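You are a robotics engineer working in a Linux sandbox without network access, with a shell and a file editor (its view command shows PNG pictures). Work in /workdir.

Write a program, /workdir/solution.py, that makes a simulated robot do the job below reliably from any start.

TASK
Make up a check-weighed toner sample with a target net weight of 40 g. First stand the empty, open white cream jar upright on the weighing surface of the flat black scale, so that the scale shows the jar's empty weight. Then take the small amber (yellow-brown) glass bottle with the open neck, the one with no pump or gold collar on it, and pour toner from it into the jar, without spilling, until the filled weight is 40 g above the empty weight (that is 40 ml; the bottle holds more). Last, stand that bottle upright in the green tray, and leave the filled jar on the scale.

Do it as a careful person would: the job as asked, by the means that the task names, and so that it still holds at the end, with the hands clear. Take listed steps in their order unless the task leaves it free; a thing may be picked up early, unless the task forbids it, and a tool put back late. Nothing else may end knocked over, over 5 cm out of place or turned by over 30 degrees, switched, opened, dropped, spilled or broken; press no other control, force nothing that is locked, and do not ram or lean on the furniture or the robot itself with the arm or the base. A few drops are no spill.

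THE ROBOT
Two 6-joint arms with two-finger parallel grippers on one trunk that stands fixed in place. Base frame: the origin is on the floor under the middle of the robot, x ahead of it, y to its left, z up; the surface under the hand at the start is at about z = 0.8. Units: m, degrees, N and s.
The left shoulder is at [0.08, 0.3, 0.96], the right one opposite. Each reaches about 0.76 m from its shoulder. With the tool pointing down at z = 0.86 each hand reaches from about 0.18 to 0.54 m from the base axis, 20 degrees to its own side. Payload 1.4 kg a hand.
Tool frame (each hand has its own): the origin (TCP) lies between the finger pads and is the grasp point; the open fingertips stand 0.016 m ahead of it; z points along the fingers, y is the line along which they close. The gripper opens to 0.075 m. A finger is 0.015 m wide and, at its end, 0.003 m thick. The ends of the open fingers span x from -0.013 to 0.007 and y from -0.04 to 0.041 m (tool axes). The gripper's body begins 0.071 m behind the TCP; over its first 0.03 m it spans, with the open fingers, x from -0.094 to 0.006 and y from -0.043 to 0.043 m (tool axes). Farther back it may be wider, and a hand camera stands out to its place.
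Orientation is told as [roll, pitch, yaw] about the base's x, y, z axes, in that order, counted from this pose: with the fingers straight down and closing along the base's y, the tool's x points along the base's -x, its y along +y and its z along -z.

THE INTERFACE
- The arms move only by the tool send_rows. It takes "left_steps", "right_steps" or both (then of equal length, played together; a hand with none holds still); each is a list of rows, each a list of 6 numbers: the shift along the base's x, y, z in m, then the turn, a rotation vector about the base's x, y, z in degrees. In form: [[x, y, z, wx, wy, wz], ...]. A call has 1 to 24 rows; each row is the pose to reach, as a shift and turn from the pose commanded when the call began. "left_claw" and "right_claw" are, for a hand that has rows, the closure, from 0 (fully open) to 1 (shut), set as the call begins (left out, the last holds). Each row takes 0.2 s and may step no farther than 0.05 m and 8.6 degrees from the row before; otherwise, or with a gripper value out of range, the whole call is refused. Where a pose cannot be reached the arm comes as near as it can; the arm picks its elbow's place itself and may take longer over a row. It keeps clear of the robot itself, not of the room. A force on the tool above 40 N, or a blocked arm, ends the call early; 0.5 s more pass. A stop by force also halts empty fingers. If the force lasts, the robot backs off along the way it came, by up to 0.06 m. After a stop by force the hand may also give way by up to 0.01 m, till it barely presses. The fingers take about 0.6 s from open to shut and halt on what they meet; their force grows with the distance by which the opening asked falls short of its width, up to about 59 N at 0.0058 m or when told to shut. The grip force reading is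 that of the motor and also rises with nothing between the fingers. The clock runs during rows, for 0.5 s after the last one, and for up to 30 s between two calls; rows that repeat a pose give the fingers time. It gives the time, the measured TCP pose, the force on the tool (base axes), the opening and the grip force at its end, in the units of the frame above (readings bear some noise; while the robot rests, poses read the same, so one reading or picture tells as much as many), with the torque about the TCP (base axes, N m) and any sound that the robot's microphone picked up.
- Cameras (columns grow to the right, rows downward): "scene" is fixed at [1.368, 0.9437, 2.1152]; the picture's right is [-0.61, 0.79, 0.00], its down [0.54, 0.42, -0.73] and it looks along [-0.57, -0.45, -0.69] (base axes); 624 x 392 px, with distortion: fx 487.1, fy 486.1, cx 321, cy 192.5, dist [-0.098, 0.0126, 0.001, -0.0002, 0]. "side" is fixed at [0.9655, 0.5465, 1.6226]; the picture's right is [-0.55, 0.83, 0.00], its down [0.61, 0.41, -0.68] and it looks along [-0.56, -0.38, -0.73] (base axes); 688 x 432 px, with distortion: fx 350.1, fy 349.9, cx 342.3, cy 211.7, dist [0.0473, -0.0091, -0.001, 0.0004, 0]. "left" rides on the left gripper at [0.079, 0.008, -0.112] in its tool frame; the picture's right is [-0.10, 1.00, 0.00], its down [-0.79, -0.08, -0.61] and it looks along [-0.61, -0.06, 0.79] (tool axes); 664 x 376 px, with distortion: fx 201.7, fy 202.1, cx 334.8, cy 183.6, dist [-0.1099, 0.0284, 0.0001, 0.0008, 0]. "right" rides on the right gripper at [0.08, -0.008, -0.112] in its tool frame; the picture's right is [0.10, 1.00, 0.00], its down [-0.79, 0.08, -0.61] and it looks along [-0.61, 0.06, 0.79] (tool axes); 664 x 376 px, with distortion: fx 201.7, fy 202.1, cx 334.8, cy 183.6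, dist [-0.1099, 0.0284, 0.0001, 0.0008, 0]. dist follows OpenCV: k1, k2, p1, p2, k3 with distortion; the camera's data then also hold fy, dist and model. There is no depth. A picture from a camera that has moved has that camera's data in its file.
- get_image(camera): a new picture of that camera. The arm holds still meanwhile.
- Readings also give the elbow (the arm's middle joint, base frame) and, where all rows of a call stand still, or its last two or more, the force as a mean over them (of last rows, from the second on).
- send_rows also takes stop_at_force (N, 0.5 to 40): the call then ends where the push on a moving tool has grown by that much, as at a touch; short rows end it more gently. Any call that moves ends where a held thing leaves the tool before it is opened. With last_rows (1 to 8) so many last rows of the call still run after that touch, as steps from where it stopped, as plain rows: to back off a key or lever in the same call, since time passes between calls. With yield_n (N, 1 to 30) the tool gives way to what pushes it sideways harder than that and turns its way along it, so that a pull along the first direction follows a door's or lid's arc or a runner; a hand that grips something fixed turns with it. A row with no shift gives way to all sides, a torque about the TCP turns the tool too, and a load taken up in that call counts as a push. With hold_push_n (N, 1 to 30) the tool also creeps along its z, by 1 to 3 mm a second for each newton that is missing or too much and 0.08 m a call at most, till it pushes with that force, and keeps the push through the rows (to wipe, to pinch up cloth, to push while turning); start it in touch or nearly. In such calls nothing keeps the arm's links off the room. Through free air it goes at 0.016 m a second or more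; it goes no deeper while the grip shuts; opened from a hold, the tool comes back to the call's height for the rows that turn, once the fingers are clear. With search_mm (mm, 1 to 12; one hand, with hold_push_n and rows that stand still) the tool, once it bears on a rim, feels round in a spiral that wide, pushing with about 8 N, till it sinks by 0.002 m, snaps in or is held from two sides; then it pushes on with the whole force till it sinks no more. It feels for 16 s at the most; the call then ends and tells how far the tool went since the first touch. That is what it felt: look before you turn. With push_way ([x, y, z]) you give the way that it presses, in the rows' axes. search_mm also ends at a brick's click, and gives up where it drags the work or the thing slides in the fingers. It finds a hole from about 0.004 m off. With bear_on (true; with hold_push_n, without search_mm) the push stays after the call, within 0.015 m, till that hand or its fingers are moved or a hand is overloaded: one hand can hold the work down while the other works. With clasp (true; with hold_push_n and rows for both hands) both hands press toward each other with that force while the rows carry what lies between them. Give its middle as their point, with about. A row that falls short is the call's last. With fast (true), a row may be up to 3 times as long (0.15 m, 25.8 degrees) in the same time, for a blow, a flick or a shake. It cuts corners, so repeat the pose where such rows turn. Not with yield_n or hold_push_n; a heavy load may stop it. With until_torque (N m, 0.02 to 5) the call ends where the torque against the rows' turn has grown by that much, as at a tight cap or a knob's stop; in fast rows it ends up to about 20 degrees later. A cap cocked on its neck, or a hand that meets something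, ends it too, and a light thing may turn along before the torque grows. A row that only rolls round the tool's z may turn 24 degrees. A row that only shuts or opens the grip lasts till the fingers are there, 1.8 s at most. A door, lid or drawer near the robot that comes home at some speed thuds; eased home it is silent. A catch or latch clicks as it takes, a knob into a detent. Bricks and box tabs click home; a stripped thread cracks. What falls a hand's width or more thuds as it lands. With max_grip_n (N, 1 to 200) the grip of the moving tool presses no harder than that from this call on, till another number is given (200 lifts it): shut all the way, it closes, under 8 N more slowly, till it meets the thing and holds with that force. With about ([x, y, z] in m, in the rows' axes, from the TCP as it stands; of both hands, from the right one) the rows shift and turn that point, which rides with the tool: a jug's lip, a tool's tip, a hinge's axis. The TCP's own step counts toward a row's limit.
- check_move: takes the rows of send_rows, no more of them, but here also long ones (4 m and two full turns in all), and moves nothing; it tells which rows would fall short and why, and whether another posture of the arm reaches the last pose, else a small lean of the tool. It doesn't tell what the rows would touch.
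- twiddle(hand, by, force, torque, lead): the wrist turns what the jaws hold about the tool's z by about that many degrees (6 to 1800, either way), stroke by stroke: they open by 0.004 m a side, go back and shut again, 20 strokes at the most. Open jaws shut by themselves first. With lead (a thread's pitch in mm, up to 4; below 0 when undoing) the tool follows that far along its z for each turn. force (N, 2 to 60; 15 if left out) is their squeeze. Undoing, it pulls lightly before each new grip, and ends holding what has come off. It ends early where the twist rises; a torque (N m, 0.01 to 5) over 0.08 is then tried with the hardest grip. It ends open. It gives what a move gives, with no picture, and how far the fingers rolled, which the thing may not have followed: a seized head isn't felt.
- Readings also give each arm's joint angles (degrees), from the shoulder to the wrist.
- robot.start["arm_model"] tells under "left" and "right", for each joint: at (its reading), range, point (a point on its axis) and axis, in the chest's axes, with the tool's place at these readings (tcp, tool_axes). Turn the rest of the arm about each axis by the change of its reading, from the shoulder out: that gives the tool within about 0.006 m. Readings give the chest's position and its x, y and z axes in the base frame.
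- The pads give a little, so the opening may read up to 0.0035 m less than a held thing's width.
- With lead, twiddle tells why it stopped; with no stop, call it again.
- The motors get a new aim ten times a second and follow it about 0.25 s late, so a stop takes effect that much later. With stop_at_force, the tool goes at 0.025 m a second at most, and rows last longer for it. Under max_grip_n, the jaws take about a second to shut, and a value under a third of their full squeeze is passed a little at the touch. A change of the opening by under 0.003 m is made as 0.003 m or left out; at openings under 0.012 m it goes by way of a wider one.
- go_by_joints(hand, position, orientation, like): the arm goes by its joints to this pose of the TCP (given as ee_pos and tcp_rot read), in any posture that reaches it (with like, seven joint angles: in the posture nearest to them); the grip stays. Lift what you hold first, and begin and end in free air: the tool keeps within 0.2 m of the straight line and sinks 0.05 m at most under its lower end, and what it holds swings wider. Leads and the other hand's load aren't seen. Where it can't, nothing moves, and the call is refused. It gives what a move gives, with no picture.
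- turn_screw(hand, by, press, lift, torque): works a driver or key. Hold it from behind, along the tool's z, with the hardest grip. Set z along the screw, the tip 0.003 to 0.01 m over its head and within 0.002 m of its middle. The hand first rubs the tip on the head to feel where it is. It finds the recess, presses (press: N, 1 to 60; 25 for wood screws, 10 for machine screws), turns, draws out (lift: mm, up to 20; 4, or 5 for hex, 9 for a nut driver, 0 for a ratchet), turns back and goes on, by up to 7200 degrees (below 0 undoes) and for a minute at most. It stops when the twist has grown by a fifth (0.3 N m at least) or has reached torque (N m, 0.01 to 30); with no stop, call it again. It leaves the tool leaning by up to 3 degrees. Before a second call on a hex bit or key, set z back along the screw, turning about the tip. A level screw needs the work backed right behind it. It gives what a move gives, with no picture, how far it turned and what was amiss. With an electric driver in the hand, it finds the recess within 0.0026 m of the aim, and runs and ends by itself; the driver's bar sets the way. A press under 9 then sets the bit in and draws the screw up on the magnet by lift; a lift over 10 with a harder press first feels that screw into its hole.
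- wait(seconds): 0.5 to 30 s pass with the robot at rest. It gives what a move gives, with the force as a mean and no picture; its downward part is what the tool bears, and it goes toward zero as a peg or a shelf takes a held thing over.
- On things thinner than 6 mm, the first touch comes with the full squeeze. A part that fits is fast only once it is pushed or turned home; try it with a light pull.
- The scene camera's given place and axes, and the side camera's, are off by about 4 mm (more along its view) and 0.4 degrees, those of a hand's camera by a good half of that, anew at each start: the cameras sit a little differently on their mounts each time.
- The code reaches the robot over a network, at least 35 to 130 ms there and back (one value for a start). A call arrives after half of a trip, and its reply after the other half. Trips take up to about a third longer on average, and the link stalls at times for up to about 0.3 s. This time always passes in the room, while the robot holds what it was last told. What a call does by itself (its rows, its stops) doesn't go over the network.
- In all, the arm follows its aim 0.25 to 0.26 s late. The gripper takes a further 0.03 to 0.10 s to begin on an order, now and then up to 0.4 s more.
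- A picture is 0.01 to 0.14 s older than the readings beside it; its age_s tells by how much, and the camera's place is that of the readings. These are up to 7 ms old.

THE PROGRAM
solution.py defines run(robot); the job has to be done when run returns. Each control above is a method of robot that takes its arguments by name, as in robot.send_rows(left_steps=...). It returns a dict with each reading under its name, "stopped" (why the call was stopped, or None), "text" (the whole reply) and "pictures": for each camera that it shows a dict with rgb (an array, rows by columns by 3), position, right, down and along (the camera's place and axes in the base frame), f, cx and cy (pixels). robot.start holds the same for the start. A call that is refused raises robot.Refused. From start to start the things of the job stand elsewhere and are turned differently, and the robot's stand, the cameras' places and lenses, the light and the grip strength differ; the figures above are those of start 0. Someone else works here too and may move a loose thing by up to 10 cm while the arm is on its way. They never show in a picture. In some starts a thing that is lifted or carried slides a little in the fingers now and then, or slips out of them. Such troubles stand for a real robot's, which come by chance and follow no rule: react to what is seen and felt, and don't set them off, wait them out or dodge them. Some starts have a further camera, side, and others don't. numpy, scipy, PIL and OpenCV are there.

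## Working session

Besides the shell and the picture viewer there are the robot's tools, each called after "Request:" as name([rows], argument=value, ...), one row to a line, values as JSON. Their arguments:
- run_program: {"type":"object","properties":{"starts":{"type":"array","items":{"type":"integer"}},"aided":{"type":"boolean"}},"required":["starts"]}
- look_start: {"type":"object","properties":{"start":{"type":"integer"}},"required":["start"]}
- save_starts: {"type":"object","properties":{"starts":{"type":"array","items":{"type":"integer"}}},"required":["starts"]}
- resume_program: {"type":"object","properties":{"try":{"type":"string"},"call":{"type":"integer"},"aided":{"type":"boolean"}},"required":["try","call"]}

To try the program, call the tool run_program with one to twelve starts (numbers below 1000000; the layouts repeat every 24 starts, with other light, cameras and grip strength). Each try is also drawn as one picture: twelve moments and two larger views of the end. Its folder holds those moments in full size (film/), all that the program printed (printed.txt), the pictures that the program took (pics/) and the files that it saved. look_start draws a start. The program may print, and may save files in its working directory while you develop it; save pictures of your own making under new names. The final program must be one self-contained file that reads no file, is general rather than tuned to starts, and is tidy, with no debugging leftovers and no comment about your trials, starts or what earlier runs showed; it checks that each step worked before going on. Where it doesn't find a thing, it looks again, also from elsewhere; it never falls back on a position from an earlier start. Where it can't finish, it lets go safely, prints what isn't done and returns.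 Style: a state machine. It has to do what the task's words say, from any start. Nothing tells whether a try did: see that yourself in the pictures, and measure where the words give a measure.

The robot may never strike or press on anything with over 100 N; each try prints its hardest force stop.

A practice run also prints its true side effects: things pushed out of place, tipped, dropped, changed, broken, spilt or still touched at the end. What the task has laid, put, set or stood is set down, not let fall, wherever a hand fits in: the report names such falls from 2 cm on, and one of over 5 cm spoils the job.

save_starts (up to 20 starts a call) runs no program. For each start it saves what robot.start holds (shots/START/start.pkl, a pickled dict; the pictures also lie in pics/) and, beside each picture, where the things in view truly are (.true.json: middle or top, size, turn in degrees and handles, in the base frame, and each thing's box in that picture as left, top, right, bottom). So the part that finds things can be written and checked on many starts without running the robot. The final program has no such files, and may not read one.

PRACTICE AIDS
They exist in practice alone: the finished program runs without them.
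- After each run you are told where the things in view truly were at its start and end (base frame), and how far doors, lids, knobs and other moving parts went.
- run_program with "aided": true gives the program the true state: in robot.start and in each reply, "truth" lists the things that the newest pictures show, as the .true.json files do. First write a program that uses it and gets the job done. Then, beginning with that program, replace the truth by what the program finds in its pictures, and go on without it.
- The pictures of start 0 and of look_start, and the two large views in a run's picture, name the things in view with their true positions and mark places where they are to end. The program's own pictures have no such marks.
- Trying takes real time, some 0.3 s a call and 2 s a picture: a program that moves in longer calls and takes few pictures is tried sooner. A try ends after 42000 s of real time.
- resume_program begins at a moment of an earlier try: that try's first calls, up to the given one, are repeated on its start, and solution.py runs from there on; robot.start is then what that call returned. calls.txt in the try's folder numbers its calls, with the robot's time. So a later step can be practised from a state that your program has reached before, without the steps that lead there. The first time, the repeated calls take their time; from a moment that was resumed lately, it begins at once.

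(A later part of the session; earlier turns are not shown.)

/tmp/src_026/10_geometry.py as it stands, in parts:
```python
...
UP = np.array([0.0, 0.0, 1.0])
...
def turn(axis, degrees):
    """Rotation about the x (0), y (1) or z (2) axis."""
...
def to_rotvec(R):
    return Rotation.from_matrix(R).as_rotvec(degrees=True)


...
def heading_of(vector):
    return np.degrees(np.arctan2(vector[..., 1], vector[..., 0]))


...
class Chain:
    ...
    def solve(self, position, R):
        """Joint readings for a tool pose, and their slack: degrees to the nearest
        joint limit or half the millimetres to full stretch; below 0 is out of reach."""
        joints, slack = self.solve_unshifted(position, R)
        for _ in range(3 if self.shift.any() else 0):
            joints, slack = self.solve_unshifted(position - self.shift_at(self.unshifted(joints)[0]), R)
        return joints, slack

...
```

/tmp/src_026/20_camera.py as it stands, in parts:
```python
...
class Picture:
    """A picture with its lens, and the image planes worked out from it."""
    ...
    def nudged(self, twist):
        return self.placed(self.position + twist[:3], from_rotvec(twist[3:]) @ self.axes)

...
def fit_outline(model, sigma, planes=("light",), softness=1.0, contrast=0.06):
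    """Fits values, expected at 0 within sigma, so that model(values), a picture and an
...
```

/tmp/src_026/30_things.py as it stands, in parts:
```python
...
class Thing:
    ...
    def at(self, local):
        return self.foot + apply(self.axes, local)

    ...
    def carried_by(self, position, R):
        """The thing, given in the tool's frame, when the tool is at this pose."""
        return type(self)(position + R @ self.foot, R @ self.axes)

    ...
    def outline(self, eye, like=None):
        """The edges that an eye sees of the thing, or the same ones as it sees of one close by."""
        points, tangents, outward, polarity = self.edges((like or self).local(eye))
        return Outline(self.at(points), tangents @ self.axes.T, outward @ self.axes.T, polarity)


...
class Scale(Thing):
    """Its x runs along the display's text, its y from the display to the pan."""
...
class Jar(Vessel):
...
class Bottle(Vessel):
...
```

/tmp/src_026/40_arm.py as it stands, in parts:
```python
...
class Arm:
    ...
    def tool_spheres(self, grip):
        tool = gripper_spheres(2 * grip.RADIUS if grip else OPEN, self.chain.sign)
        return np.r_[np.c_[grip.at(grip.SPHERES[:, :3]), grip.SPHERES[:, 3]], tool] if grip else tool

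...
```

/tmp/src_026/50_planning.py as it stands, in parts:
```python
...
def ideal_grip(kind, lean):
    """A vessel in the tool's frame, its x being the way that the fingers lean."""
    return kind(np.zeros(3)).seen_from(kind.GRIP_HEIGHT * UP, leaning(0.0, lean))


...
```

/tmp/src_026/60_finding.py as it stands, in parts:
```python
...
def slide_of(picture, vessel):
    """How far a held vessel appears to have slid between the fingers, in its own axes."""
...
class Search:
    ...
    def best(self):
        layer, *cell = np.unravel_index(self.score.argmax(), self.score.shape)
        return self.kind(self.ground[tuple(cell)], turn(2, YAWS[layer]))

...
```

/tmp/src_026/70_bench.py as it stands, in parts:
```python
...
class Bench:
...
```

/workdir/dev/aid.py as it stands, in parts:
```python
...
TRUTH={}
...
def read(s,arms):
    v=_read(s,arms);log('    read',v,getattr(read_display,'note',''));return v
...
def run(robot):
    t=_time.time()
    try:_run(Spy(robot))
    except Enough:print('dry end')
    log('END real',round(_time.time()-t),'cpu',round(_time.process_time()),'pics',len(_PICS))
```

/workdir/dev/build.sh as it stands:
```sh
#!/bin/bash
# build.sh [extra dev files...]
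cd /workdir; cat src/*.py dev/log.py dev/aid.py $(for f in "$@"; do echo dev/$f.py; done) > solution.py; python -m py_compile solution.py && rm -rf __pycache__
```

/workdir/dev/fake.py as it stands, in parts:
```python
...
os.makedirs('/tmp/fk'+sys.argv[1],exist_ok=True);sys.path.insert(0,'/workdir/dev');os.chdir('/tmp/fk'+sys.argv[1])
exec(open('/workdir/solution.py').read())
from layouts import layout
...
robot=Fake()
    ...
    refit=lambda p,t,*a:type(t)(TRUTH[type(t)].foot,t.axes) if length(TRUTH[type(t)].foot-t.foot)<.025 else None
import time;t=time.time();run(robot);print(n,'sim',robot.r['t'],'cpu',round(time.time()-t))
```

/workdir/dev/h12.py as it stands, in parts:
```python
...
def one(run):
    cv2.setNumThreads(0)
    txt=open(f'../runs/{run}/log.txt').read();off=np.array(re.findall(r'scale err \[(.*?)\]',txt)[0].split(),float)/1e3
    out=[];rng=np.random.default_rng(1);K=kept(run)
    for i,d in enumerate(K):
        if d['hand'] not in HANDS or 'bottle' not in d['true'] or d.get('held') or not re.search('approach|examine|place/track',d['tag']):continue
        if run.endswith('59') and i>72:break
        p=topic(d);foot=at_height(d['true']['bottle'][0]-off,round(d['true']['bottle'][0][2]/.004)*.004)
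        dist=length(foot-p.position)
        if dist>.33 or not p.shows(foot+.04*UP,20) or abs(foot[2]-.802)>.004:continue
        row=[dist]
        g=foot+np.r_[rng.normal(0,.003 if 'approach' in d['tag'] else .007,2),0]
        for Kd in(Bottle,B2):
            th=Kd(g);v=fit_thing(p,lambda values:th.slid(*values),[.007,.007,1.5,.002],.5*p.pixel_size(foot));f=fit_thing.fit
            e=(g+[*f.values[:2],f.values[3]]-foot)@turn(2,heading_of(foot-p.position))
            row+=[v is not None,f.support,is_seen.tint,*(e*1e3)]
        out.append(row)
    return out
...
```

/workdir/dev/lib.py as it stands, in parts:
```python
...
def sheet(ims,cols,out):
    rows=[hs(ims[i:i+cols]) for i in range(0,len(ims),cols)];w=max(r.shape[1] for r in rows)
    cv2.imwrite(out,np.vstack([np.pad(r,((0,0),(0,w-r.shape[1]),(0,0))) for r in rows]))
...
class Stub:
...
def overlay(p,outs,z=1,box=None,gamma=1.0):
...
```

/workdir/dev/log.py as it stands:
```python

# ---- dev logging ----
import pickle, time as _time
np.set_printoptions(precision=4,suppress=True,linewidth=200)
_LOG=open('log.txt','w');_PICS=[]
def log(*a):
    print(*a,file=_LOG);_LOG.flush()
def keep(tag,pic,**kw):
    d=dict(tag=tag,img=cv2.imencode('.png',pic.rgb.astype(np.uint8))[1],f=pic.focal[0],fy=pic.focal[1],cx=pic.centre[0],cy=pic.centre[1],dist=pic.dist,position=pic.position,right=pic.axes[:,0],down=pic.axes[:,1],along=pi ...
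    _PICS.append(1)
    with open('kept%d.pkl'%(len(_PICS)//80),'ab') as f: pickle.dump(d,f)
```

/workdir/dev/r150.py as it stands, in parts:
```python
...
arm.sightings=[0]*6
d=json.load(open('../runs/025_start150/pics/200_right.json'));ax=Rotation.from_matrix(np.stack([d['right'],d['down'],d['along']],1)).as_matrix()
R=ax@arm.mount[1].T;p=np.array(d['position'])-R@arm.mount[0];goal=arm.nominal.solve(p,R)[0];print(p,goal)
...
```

View /workdir/view/a.png

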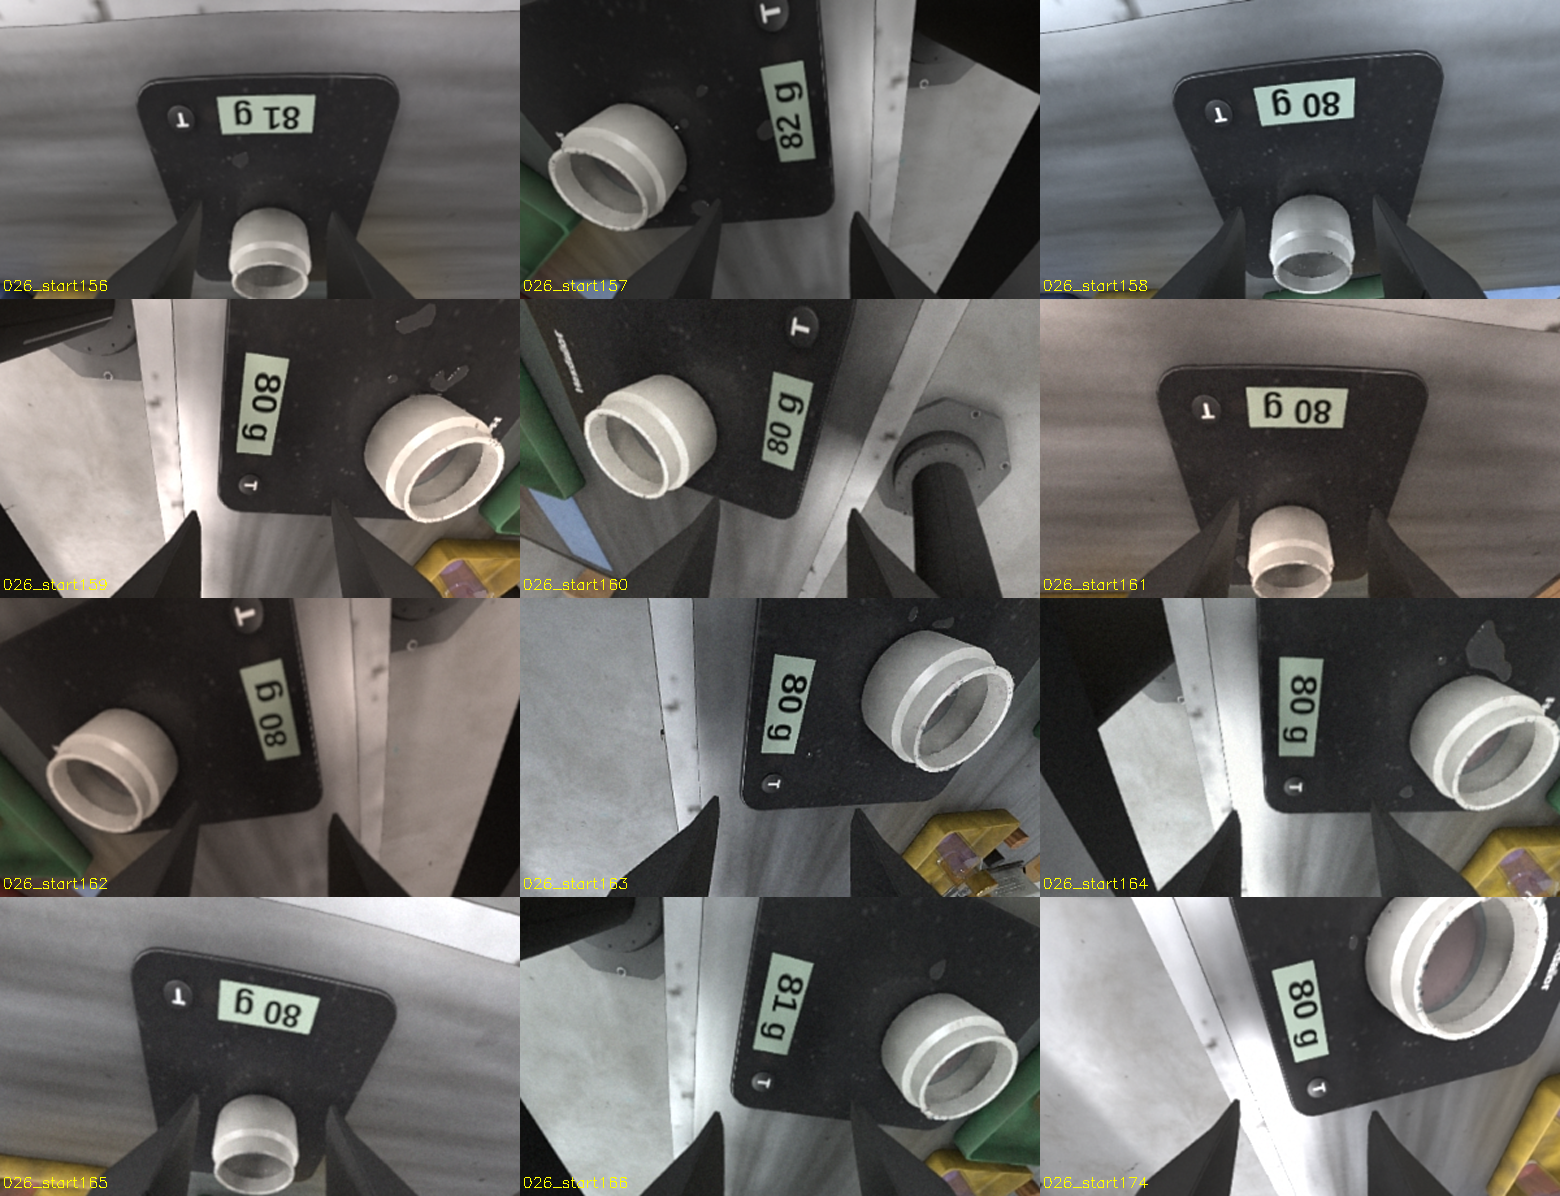

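View /workdir/runs/026_start163/film.png

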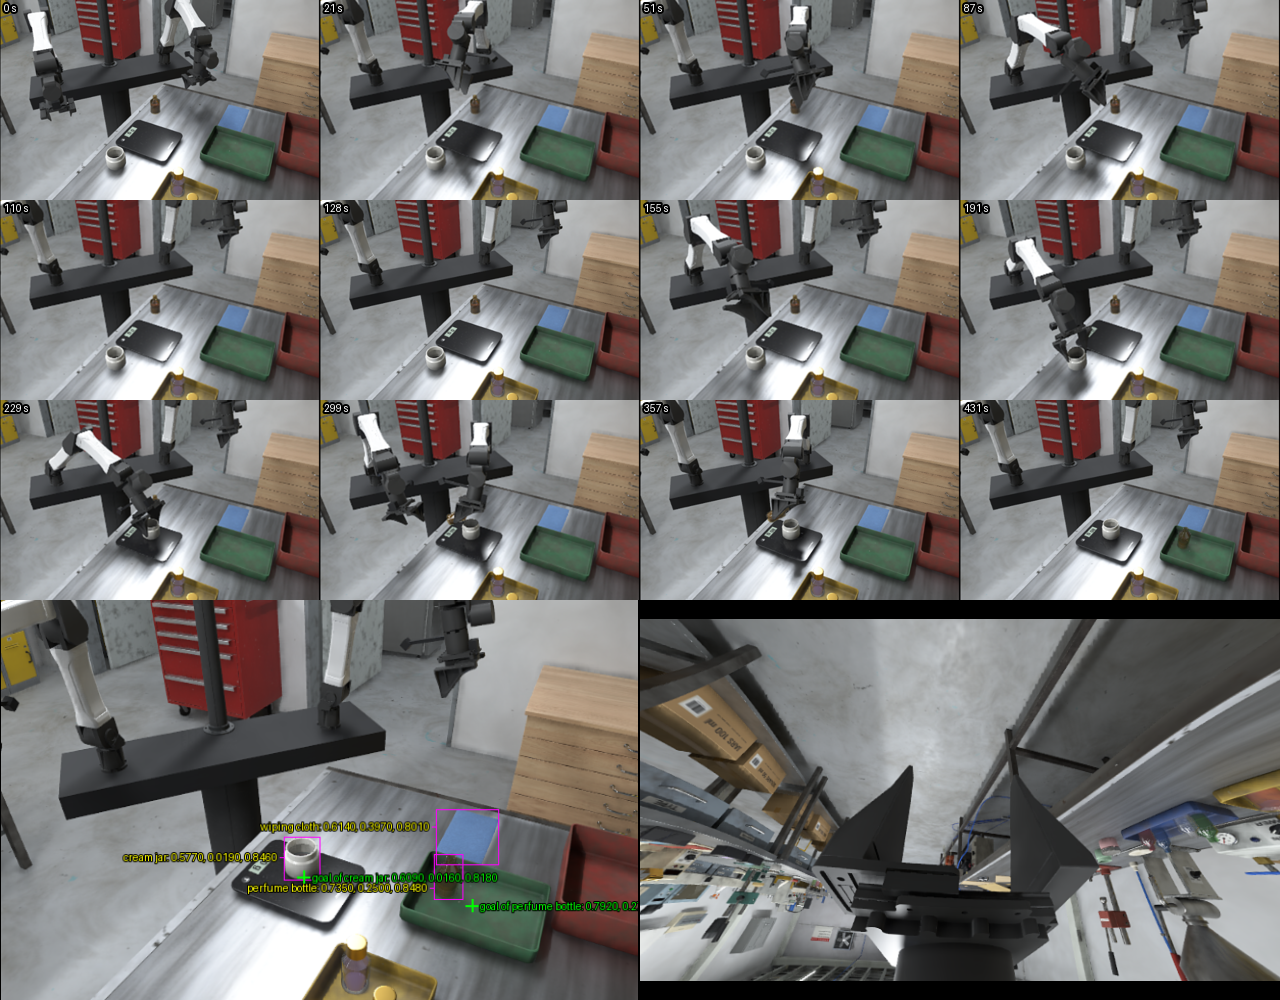

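```bash
cd /workdir/dev && cat > /tmp/p.py <<'E'
s=open('fake.py').read()
if 'BLIND' not in s:
    s=s.replace("exec(open('/workdir/solution.py').read())","exec(''.join(open(f).read() for f in sorted(glob.glob('/workdir/src/*.py'))+['/workdir/dev/log.py','/workdir/dev/aid.py']))")
    s=s.replace("import time;t=time.time();run(robot)","""if os.environ.get('BLIND'):
    read_display=lambda p,s:None if robot.held else 40
    import atexit,resource;atexit.register(lambda:print('held',list(robot.held),'bottle',TRUTH[Bottle].foot,round(float(TRUTH[Bottle].tilt)),'MB',resource.getrusage(0).ru_maxrss//1024))
import time;t=time.time();run(robot)""")
    open('fake.py','w').write(s)
E
python /tmp/p.py; sed -i 's#./build.sh; ##' fkall; for n in 6 19 9 21; do BLIND=1 python fake.py $n 2>&1 | uniq -c | tail -5; done; cmp ../solution.py /tmp/solution_026.py && echo same
```

```text
      1 The empty jar weighs 40 g.
     10 pour: the display could not be read
      1 Not done: pouring 40 g (the jar holds 0 g); standing the bottle in the tray
      1 6 sim 610.9 cpu 44
      1 held [] bottle [0.43  0.262 0.802] 0 MB 197
      1 The empty jar weighs 40 g.
     10 pour: the display could not be read
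      1 Not done: pouring 40 g (the jar holds 0 g); standing the bottle in the tray
      1 19 sim 596.9 cpu 46
      1 held [] bottle [0.422 0.098 0.802] 0 MB 218
      1 The empty jar weighs 40 g.
     10 pour: the display could not be read
      1 Not done: pouring 40 g (the jar holds 0 g); standing the bottle in the tray
      1 9 sim 653.3 cpu 55
      1 held [] bottle [0.39  0.358 0.802] 0 MB 214
      1 The empty jar weighs 40 g.
     10 pour: the display could not be read
      1 Not done: pouring 40 g (the jar holds 0 g); standing the bottle in the tray
      1 21 sim 647.3 cpu 41
      1 held [] bottle [0.593 0.111 0.802] 0 MB 215
same
```

Request:
resume_program(try="025_start150", call=175)

```text
start 150: the program ran to its end; ended at 1190 s after 689 calls; force stops 0; side effects: used bottle tipped; spilled 28 ml or g; used bottle was dropped, not set down; something was spilt; picture: runs/027_start150/film.png
truly, at the start (base frame, m): cream jar middle [0.651, -0.236, 0.828], turned 9.0 degrees; check scale pan top [0.613, -0.043, 0.818], turned -51.0 degrees; perfume bottle middle [0.43, 0.262, 0.844], turned 20.0 degrees; green pass tray top [0.746, 0.163, 0.804], turned -135.0 degrees; check scale tare button middle [0.567, -0.152, 0.819], slid to -0.0 (shut 0.0, open 0.002); check scale middle [0.599, -0.055, 0.809], turned -51.0 degrees; wiping cloth middle [0.619, 0.338, 0.801], its own corners [[0.591, 0.444, 0.801], [0.59, 0.443, 0.803], [0.713, 0.288, 0.803], [0.716, 0.289, 0.801]], 54% lying open
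truly, at the end (base frame, m): cream jar middle [0.581, -0.042, 0.846], turned 41.0 degrees; check scale pan top [0.617, -0.048, 0.818], turned -52.0 degrees; perfume bottle middle [0.56, 0.203, 0.821], turned -137.0 degrees; green pass tray top [0.746, 0.163, 0.804], turned -135.0 degrees; wiping cloth middle [0.619, 0.338, 0.801], its own corners [[0.591, 0.444, 0.801], [0.59, 0.443, 0.803], [0.713, 0.288, 0.803], [0.716, 0.289, 0.801]], 54% lying open
truly, parts that move: check scale tare button slides from 0 (shut) to 2 (open) mm: -0 at the start, -0 to -0 on the way, -0 at the end
find_scale: the scale was not found
find_things: the jar was not found
find_things: the jar was not found
find_things: the jar was not found
find_things: the jar was not found
The empty jar weighs 40 g.
pick_bottle: the bottle is not seen where it was
pour: no more toner comes
pour: the bottle has slid in the left hand
pick_bottle: the bottle has slid in the left hand
pick_bottle: the bottle has slid in the left hand
pour: the bottle slipped out of the left hand
find_things: the bottle was not found
find_things: the bottle was not found
find_things: the bottle was not found
find_things: the bottle was not found
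Not done: pouring 40 g (the jar holds 30 g); standing the bottle in the tray
```

```bash
cd /workdir; cmp solution.py /tmp/solution_026.py && echo "solution.py = version of run 026"; ls runs/027_start150 runs/027_start150/film; head -3 runs/027_start150/calls.txt; awk '{c=substr($4,1,1); printf "%s", c; if(NR%50==0) printf " %d %s\n", $1, $2}' runs/027_start150/calls.txt; echo; ls runs/027_start150/pics/*.png | xargs -n1 basename | sed 's/.png//; s/_left/l/; s/_right/r/; s/_scene/S/; s/_side/D/' | sort -n | tr '\n' ' '
```

```text
solution.py = version of run 026
runs/027_start150:
calls.txt
film
film.png
pics
printed.txt
solution.py

runs/027_start150/film:
00_0s.png
01_39s.png
02_91s.png
03_131s.png
04_188s.png
05_264s.png
06_426s.png
07_584s.png
08_726s.png
09_851s.png
10_1051s.png
11_1190s.png
1 0.1 s get_image
2 0.3 s get_image
3 0.5 s check_move
ggcscscscsggcsgcscssgcssgcsgcsgcssgcsgcscssgcssgcs 50 81.2
gcsgcssgcsgcsggggcssgcsgcsggcsgcsgcsggcsgcsgcsgsss 100 150.4
sgssssgssgsgswsgcsgggggcsgggggssssssssssgcswgwgwgw 150 198.4
gwgcsgcscssggcsgcsgcscssgggcscscsscsgcsgcsgcscssgc 200 271.8
sscsgcscssgcsscsgcscsgcscssgcssgcssgcsgcsgcsgcsgcs 250 365.6
scssgcssgcsgcsgcssgcsgcsgcsscsgcsgcssgcscsgcscsgcs 300 456.1
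gcscsgcsgcscsgcsgcsgcscsgcscsgcsgcscsgcsgcsscsgcsg 350 534.0
cscsgcsgcscsgcsgcsgcscsgcscsgcsgcsgcscssgcsscsgcsc 400 612.6
sgcscsgcsgcscsgcscsgcsgssgssssgsgsgswsgcsggssgssss 450 677.0
sssssssgcswgwgwgwgwgcscsgcscscsgcsgcsgssgsgssssgss 500 739.6
sgswsgcssgcsgggcsggwgwggswgwggswgwgwggswgwgwggswgw 550 792.8
gwgwgwgwgwggswgwgwggswgwgwggswgwgwggswgwgwggswgwgw 600 830.7
gscscsgcsgggcsggwgwggscscscscsssgsssssssssssscsgss 650 900.1
gsssgsgssssgssssgswsgcscsssgssssssssssscsgssgsgssg 700 952.7
sgswsgcscsscscscsgcsgcsgcssgcsgcsgcsgcsgcssgcsgcsg 750 1025.5
csscssgcsscsgcsgcsgcssgcsgcscsgcsgcsgcscsgcscsgcsg 800 1100.0
csgcssgcsgcscsgcsgcsgcscsgcscsgcsgcsgcssgcsgcscsgc 850 1171.1
sgcscsgcscsgcs
206r 207l 208r 219l 222l 225l 232r 239l 245r 252l 257r 264l 268l 273l 276l 279l 282l 286l 293r 298r 301r 304r 308r 312r 315r 321l 325l 329l 334r 340l 343l 348r 351r 357l 360l 363l 368r 374r 377r 382l 385l 392r 395r 400r 403r 408l 412l 415l 420r 425r 429r 432r 438l 444r 450l 455r 458r 463l 468r 472r 475r 480r 482r 484r 488r 491l 492r 495r 508r 512r 514r 516r 518r 520r 525l 532l 535l 539l 542l 544l 549l 553l 557l 561l 564l 565r 566l 570r 571r 573r 575r 576l 579r 581r 582l 585r 587r 589r 590l 593r 595r 597r 598l 601r 603r 605r 607r 609r 611r 613r 614l 617r 619r 621r 622l 626r 628r 630r 631l 634r 636r 638r 639l 642r 644r 646r 647l 650r 652r 654r 660l 663l 664r 666l 669r 670r 672r 674r 675l 687l 703l 706l 710l 712l 717l 722l 726l 733l 748l 751l 753l 756l 758l 762l 774l 777l 780l 784l 788l 791l 794l 797l 801l 804l 807l 814r 821l 824l 827l 831l 834l 839r 842r 845r 850l 855l 858l 861l 866l 869l 874r 877r 880r 885l 890l 893l 896l 900l 903l 909r 912r 917l 922r 
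```

View /workdir/runs/027_start150/film.png

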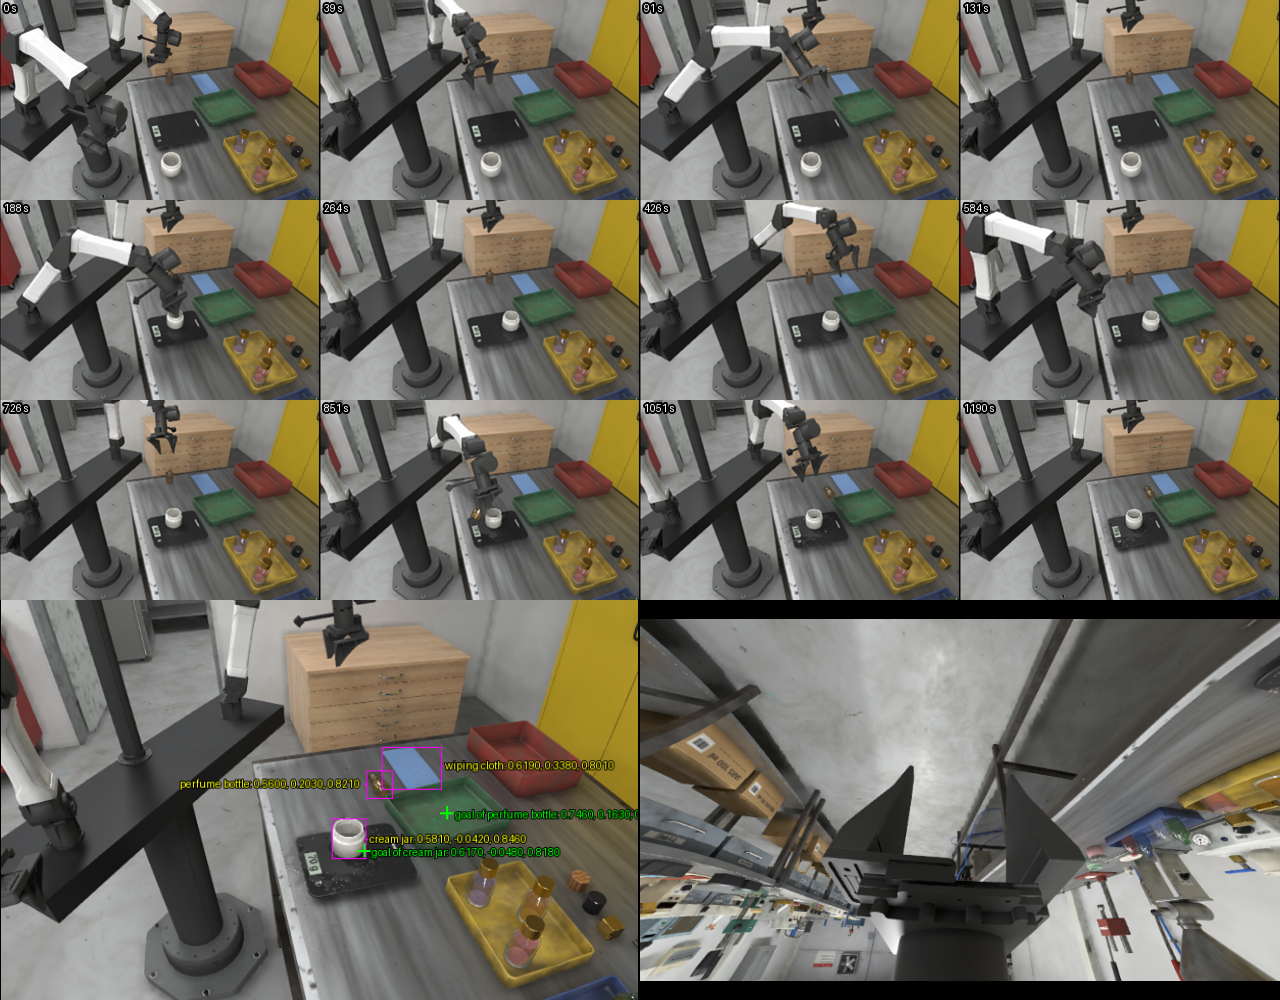

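```bash
cd /workdir && cat > dev/sh.py <<'E'
import sys,glob,cv2,numpy as np
ims=[]
for a in sys.argv[1:]:
    run,ns=a.split(':')
    for n in ns.split(','):
        f=glob.glob(f'/workdir/runs/{run}/pics/{int(n):03d}_*.png')[0]
        im=cv2.resize(cv2.imread(f),(560,318));cv2.putText(im,run+' '+f.split('/')[-1],(2,310),0,.5,(0,255,255));ims.append(im)
while len(ims)%3:ims.append(0*ims[0])
cv2.imwrite('/workdir/view/a.png',np.vstack([np.hstack(ims[i:i+3]) for i in range(0,len(ims),3)]))
E
python dev/sh.py 027_start150:553,557,561,566,571,579,585,593,598,607,628,654
```

```text
(no output)
```

View /workdir/view/a.png

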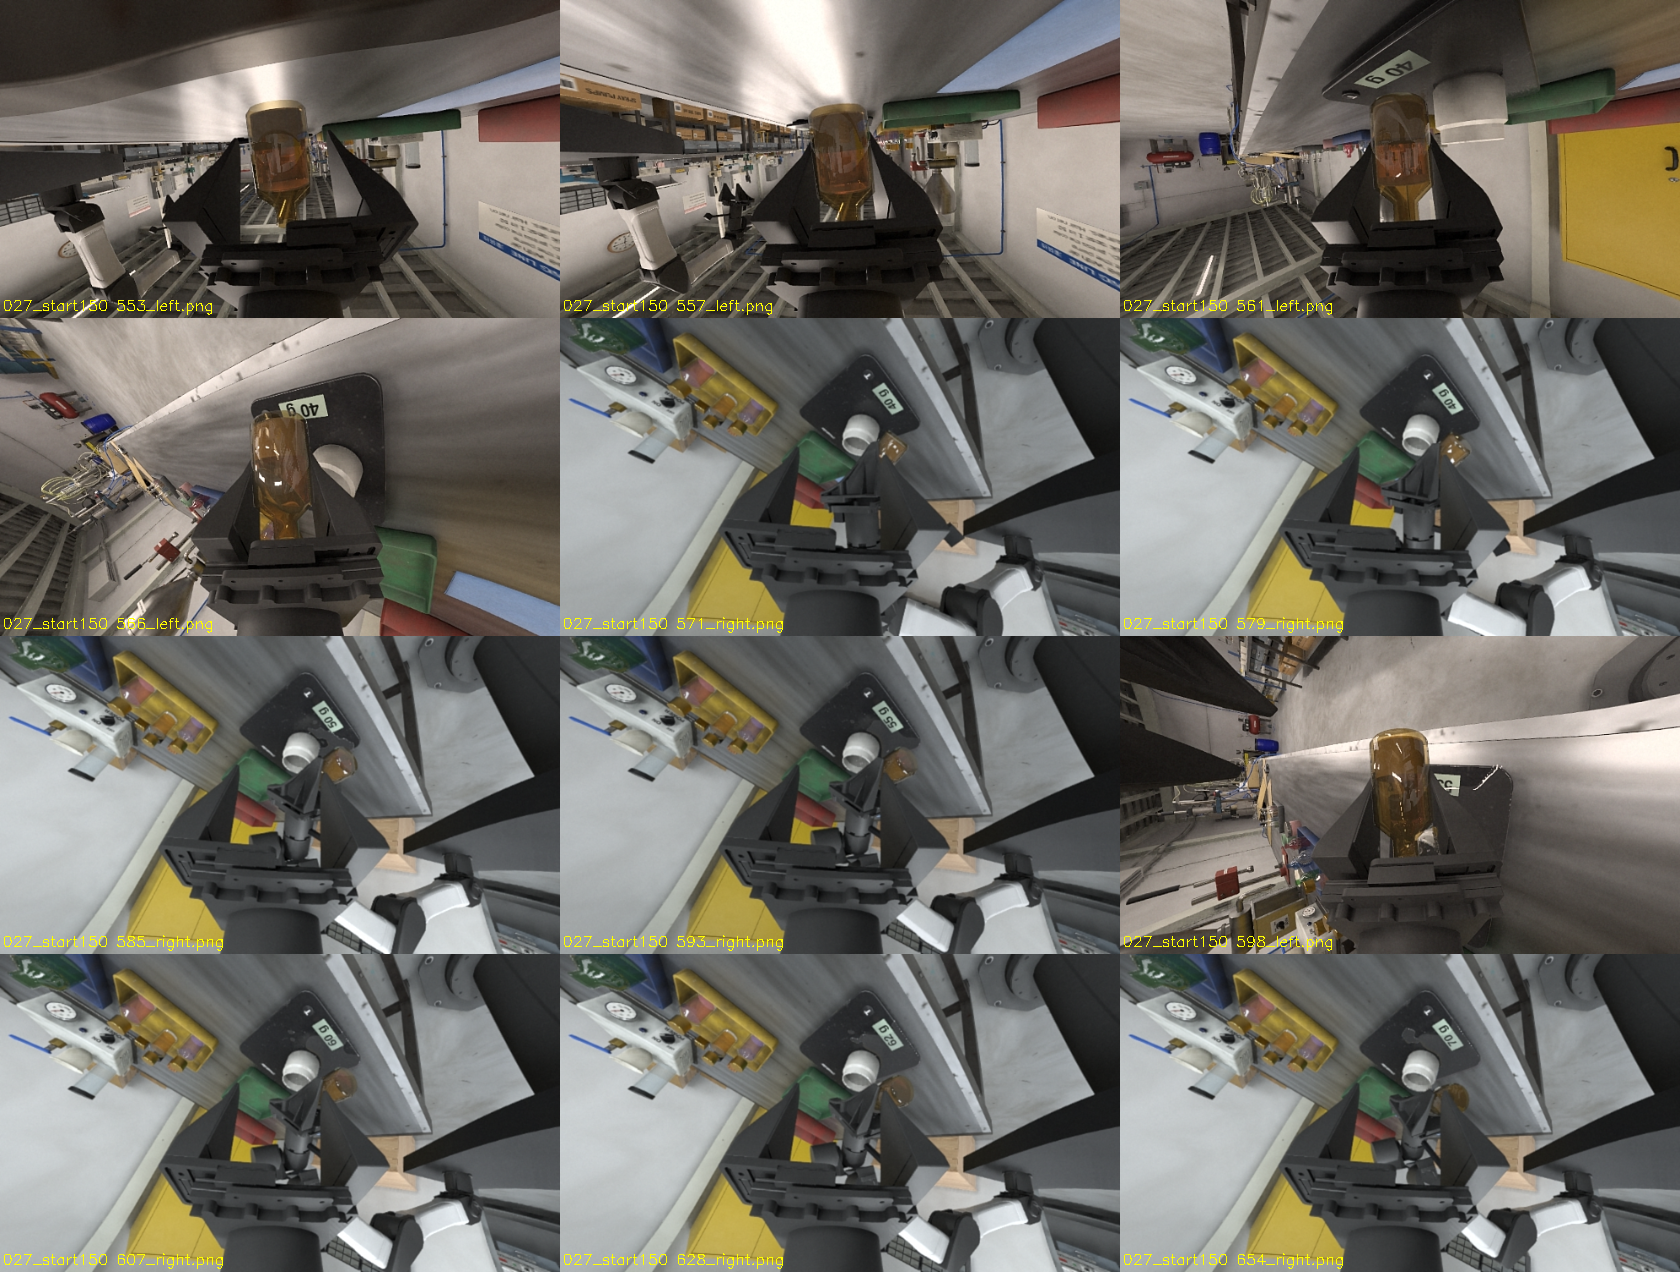

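```bash
cd /workdir/dev && ls ../runs/026_start174/pics/*.png | xargs -n1 basename | sed 's/.png//; s/_left/l/; s/_right/r/; s/_scene/S/; s/_side/D/' | sort -n | tr '\n' ' '; echo; python - <<'E'
import cv2,glob,numpy as np
fs=sorted(glob.glob('../runs/027_start150/film/*.png'));ref=cv2.imread(fs[3],0).astype(np.float32);print(ref.shape)
h,w=ref.shape;k=w/320
x0,x1,y0,y1=[int(v*k) for v in(149,165,122,142)]
for f in fs:
    im=cv2.imread(f,0).astype(np.float32)
    a=cv2.resize(ref[y0:y1,x0:x1],None,fx=10,fy=10,interpolation=cv2.INTER_CUBIC);b=cv2.resize(im[y0-6:y1+6,x0-6:x1+6],None,fx=10,fy=10,interpolation=cv2.INTER_CUBIC)
    r=cv2.matchTemplate(b,a,cv2.TM_CCOEFF_NORMED);_,m,_,l=cv2.minMaxLoc(r);print(f.split('/')[-1],round(m,2),(np.array(l)-60)/10)
E
grep -H 'POUR' ../runs/016_start54/log.txt ../runs/021_start78/log.txt ../runs/024_start126/log.txt ../runs/021_start67/log.txt ../runs/021_start91/log.txt ../runs/024_start136/log.txt | sed 's#../runs/##; s#/log.txt##' | awk '$3>70 && $3<92' | head -30
```

```text
000D 000S 000l 000r 001l 002r 012S 013D 016r 024l 029l 033l 036l 041l 045l 053r 058r 062r 065r 069r 073r 078S 079D 080S 081D 084l 088l 092S 093D 096l 100l 103S 104D 107r 111r 114r 118r 123S 124D 127r 130r 134r 137r 139r 145r 150r 155r 158S 159D 160l 161r 163r 176r 180r 183r 185r 187r 189r 195l 199l 203l 207l 209l 213l 218l 222S 223D 224l 225r 226l 229r 230r 232r 234r 235l 238r 241r 242l 245r 247r 249r 251r 253r 255r 257r 258l 262r 264r 266r 267l 270r 272r 274r 275l 278r 280r 282r 286r 288r 290r 296l 300S 301D 302l 303r 305l 316l 323r 325r 327r 329r 331r 
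(400, 640)
00_0s.png 0.98 [0.1 0. ]
01_39s.png 1.0 [0. 0.]
02_91s.png 1.0 [0. 0.]
03_131s.png 1.0 [0. 0.]
04_188s.png 0.96 [0.1 0.1]
05_264s.png 0.96 [0.1 0.1]
06_426s.png 0.96 [0.1 0.1]
07_584s.png 0.96 [0.1 0.1]
08_726s.png 0.96 [0.  0.1]
09_851s.png 0.93 [0.1 0.3]
10_1051s.png 0.9 [0.3 1.2]
11_1190s.png 0.91 [0.4 1.4]
016_start54:  POUR 76.0 75.1 9.0 231.0
016_start54:  POUR 85.0 84.1 25.0 238.2
016_start54:  POUR 89.0 88.5 29.7 243.6
021_start78:  POUR 71.0 70.1 0.0 285.8 [ 1.  5. 50.]
021_start78:  POUR 91.0 89.5 32.7 294.9 [-9.  6. 30.]
024_start126:  POUR 71.0 69.5 0.0 289.1 [ 3.  5. 47.]
024_start126:  POUR 91.0 89.5 24.0 297.9 [-7.  4. 22.]
021_start67:  POUR 71.0 69.8 0.0 241.4 [ 0. -5. 68.]
021_start67:  POUR 91.0 89.7 34.7 250.3 [-10.  -8.  35.]
021_start91:  POUR 71.0 69.8 0.0 287.0 [-1. -6. 66.]
021_start91:  POUR 91.0 89.5 34.0 297.8 [-9. -7. 39.]
024_start136:  POUR 71.0 70.0 0.0 276.4 [ 1. -5. 59.]
024_start136:  POUR 91.0 89.6 35.3 285.1 [-8. -5. 25.]
```

```bash
cd /workdir/dev && cat > lip.py <<'E'
from lib import *
b=Bench(Stub(6));arm=b.arms[0]
sc=Scale(np.array([.599,-.055,.8]),turn(2,-51.))
ims=[]
def load(run,n):
    f=glob.glob(f'../runs/{run}/pics/{n:03d}_*.png')[0];return Picture(json.load(open(f[:-3]+'json'))|{'rgb':cv2.imread(f)[...,::-1]})
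for run,held,ns,jar in(('027_start150',557,(566,),(.577,-.037)),('026_start174',213,(226,),(.577,-.046))):
    jar=Jar(np.array([*jar,.818]))
    def tool(p):R=p.axes@arm.mount[1].T;return p.position-R@arm.mount[0],R
    g=ideal_grip(Bottle,56.);p=load(run,held);s=slide_of(p,g.carried_by(*tool(p)));g=Bottle(g.at(s),g.axes);print(run,'grip off',s*1e3)
    ims.append(overlay(p,[g.carried_by(*tool(p)).outline(p.position).points],3,((332,170),260,220)))
    for n in ns:
        p0=load(run,n);best=None;rng=np.random.default_rng(0)
        T=tool(p0);S=arm.tool_spheres(g)[:-3]
        for k in range(25):
            p=p0.nudged(rng.normal(0,[.008]*3+[3]*3)*(k>0))
            for sg in(1,.3):
                T=tool(p);p.blockers=np.c_[T[0]+S[:,:3]@T[1].T,S[:,3]]
                o=sc.outline(p.position);f=fit_outline(lambda t:(p.nudged(t),o),np.array([.01]*3+[3]*3)*sg);p=p.nudged(f.values)
            if best is None or f.support*f.visible>best[0]:best=f.support*f.visible,p,f
        _,p,f=best;h=g.carried_by(*tool(p));hd=heading_of(h.axes[:,2])
        print(' ',n,'support',round(f.support,2),'visible',round(f.visible,2),'cam-read',((p.position-p0.position)*1e3).round(),to_rotvec(p.axes@p0.axes.T).round(1),'tilt',round(float(h.tilt)),'heading',round(hd),'lip',((h.at([.008,0,.088])-jar.foot-.056*UP)@turn(2,hd)*1e3).round(),'q',arm.nominal.solve(*tool(p0))[0].round())
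        ims.append(overlay(p,[sc.outline(p.position).points,h.outline(p.position).points,jar.outline(p.position).points],3,((352,160),260,220)))
sheet(ims,2,'../view/a.png')
E
python lip.py
```

```text
027_start150 grip off [0. 0. 3.]
  566 support 0.78 visible 0.61 cam-read [ -4.   8. -14.] [ 4.2  8.1 -1.3] tilt 56 heading 46 lip [-15.  -1.  59.] q [33. 56. 43. 42. 79. 60.]
026_start174 grip off [ 0. -0. -1.]
  226 support 0.27 visible 1.0 cam-read [30.  9.  9.] [-5.3 -0.4 11.2] tilt 57 heading -131 lip [-48.  61. 126.] q [ 34.  63.  28.  49.  92. -80.]
```

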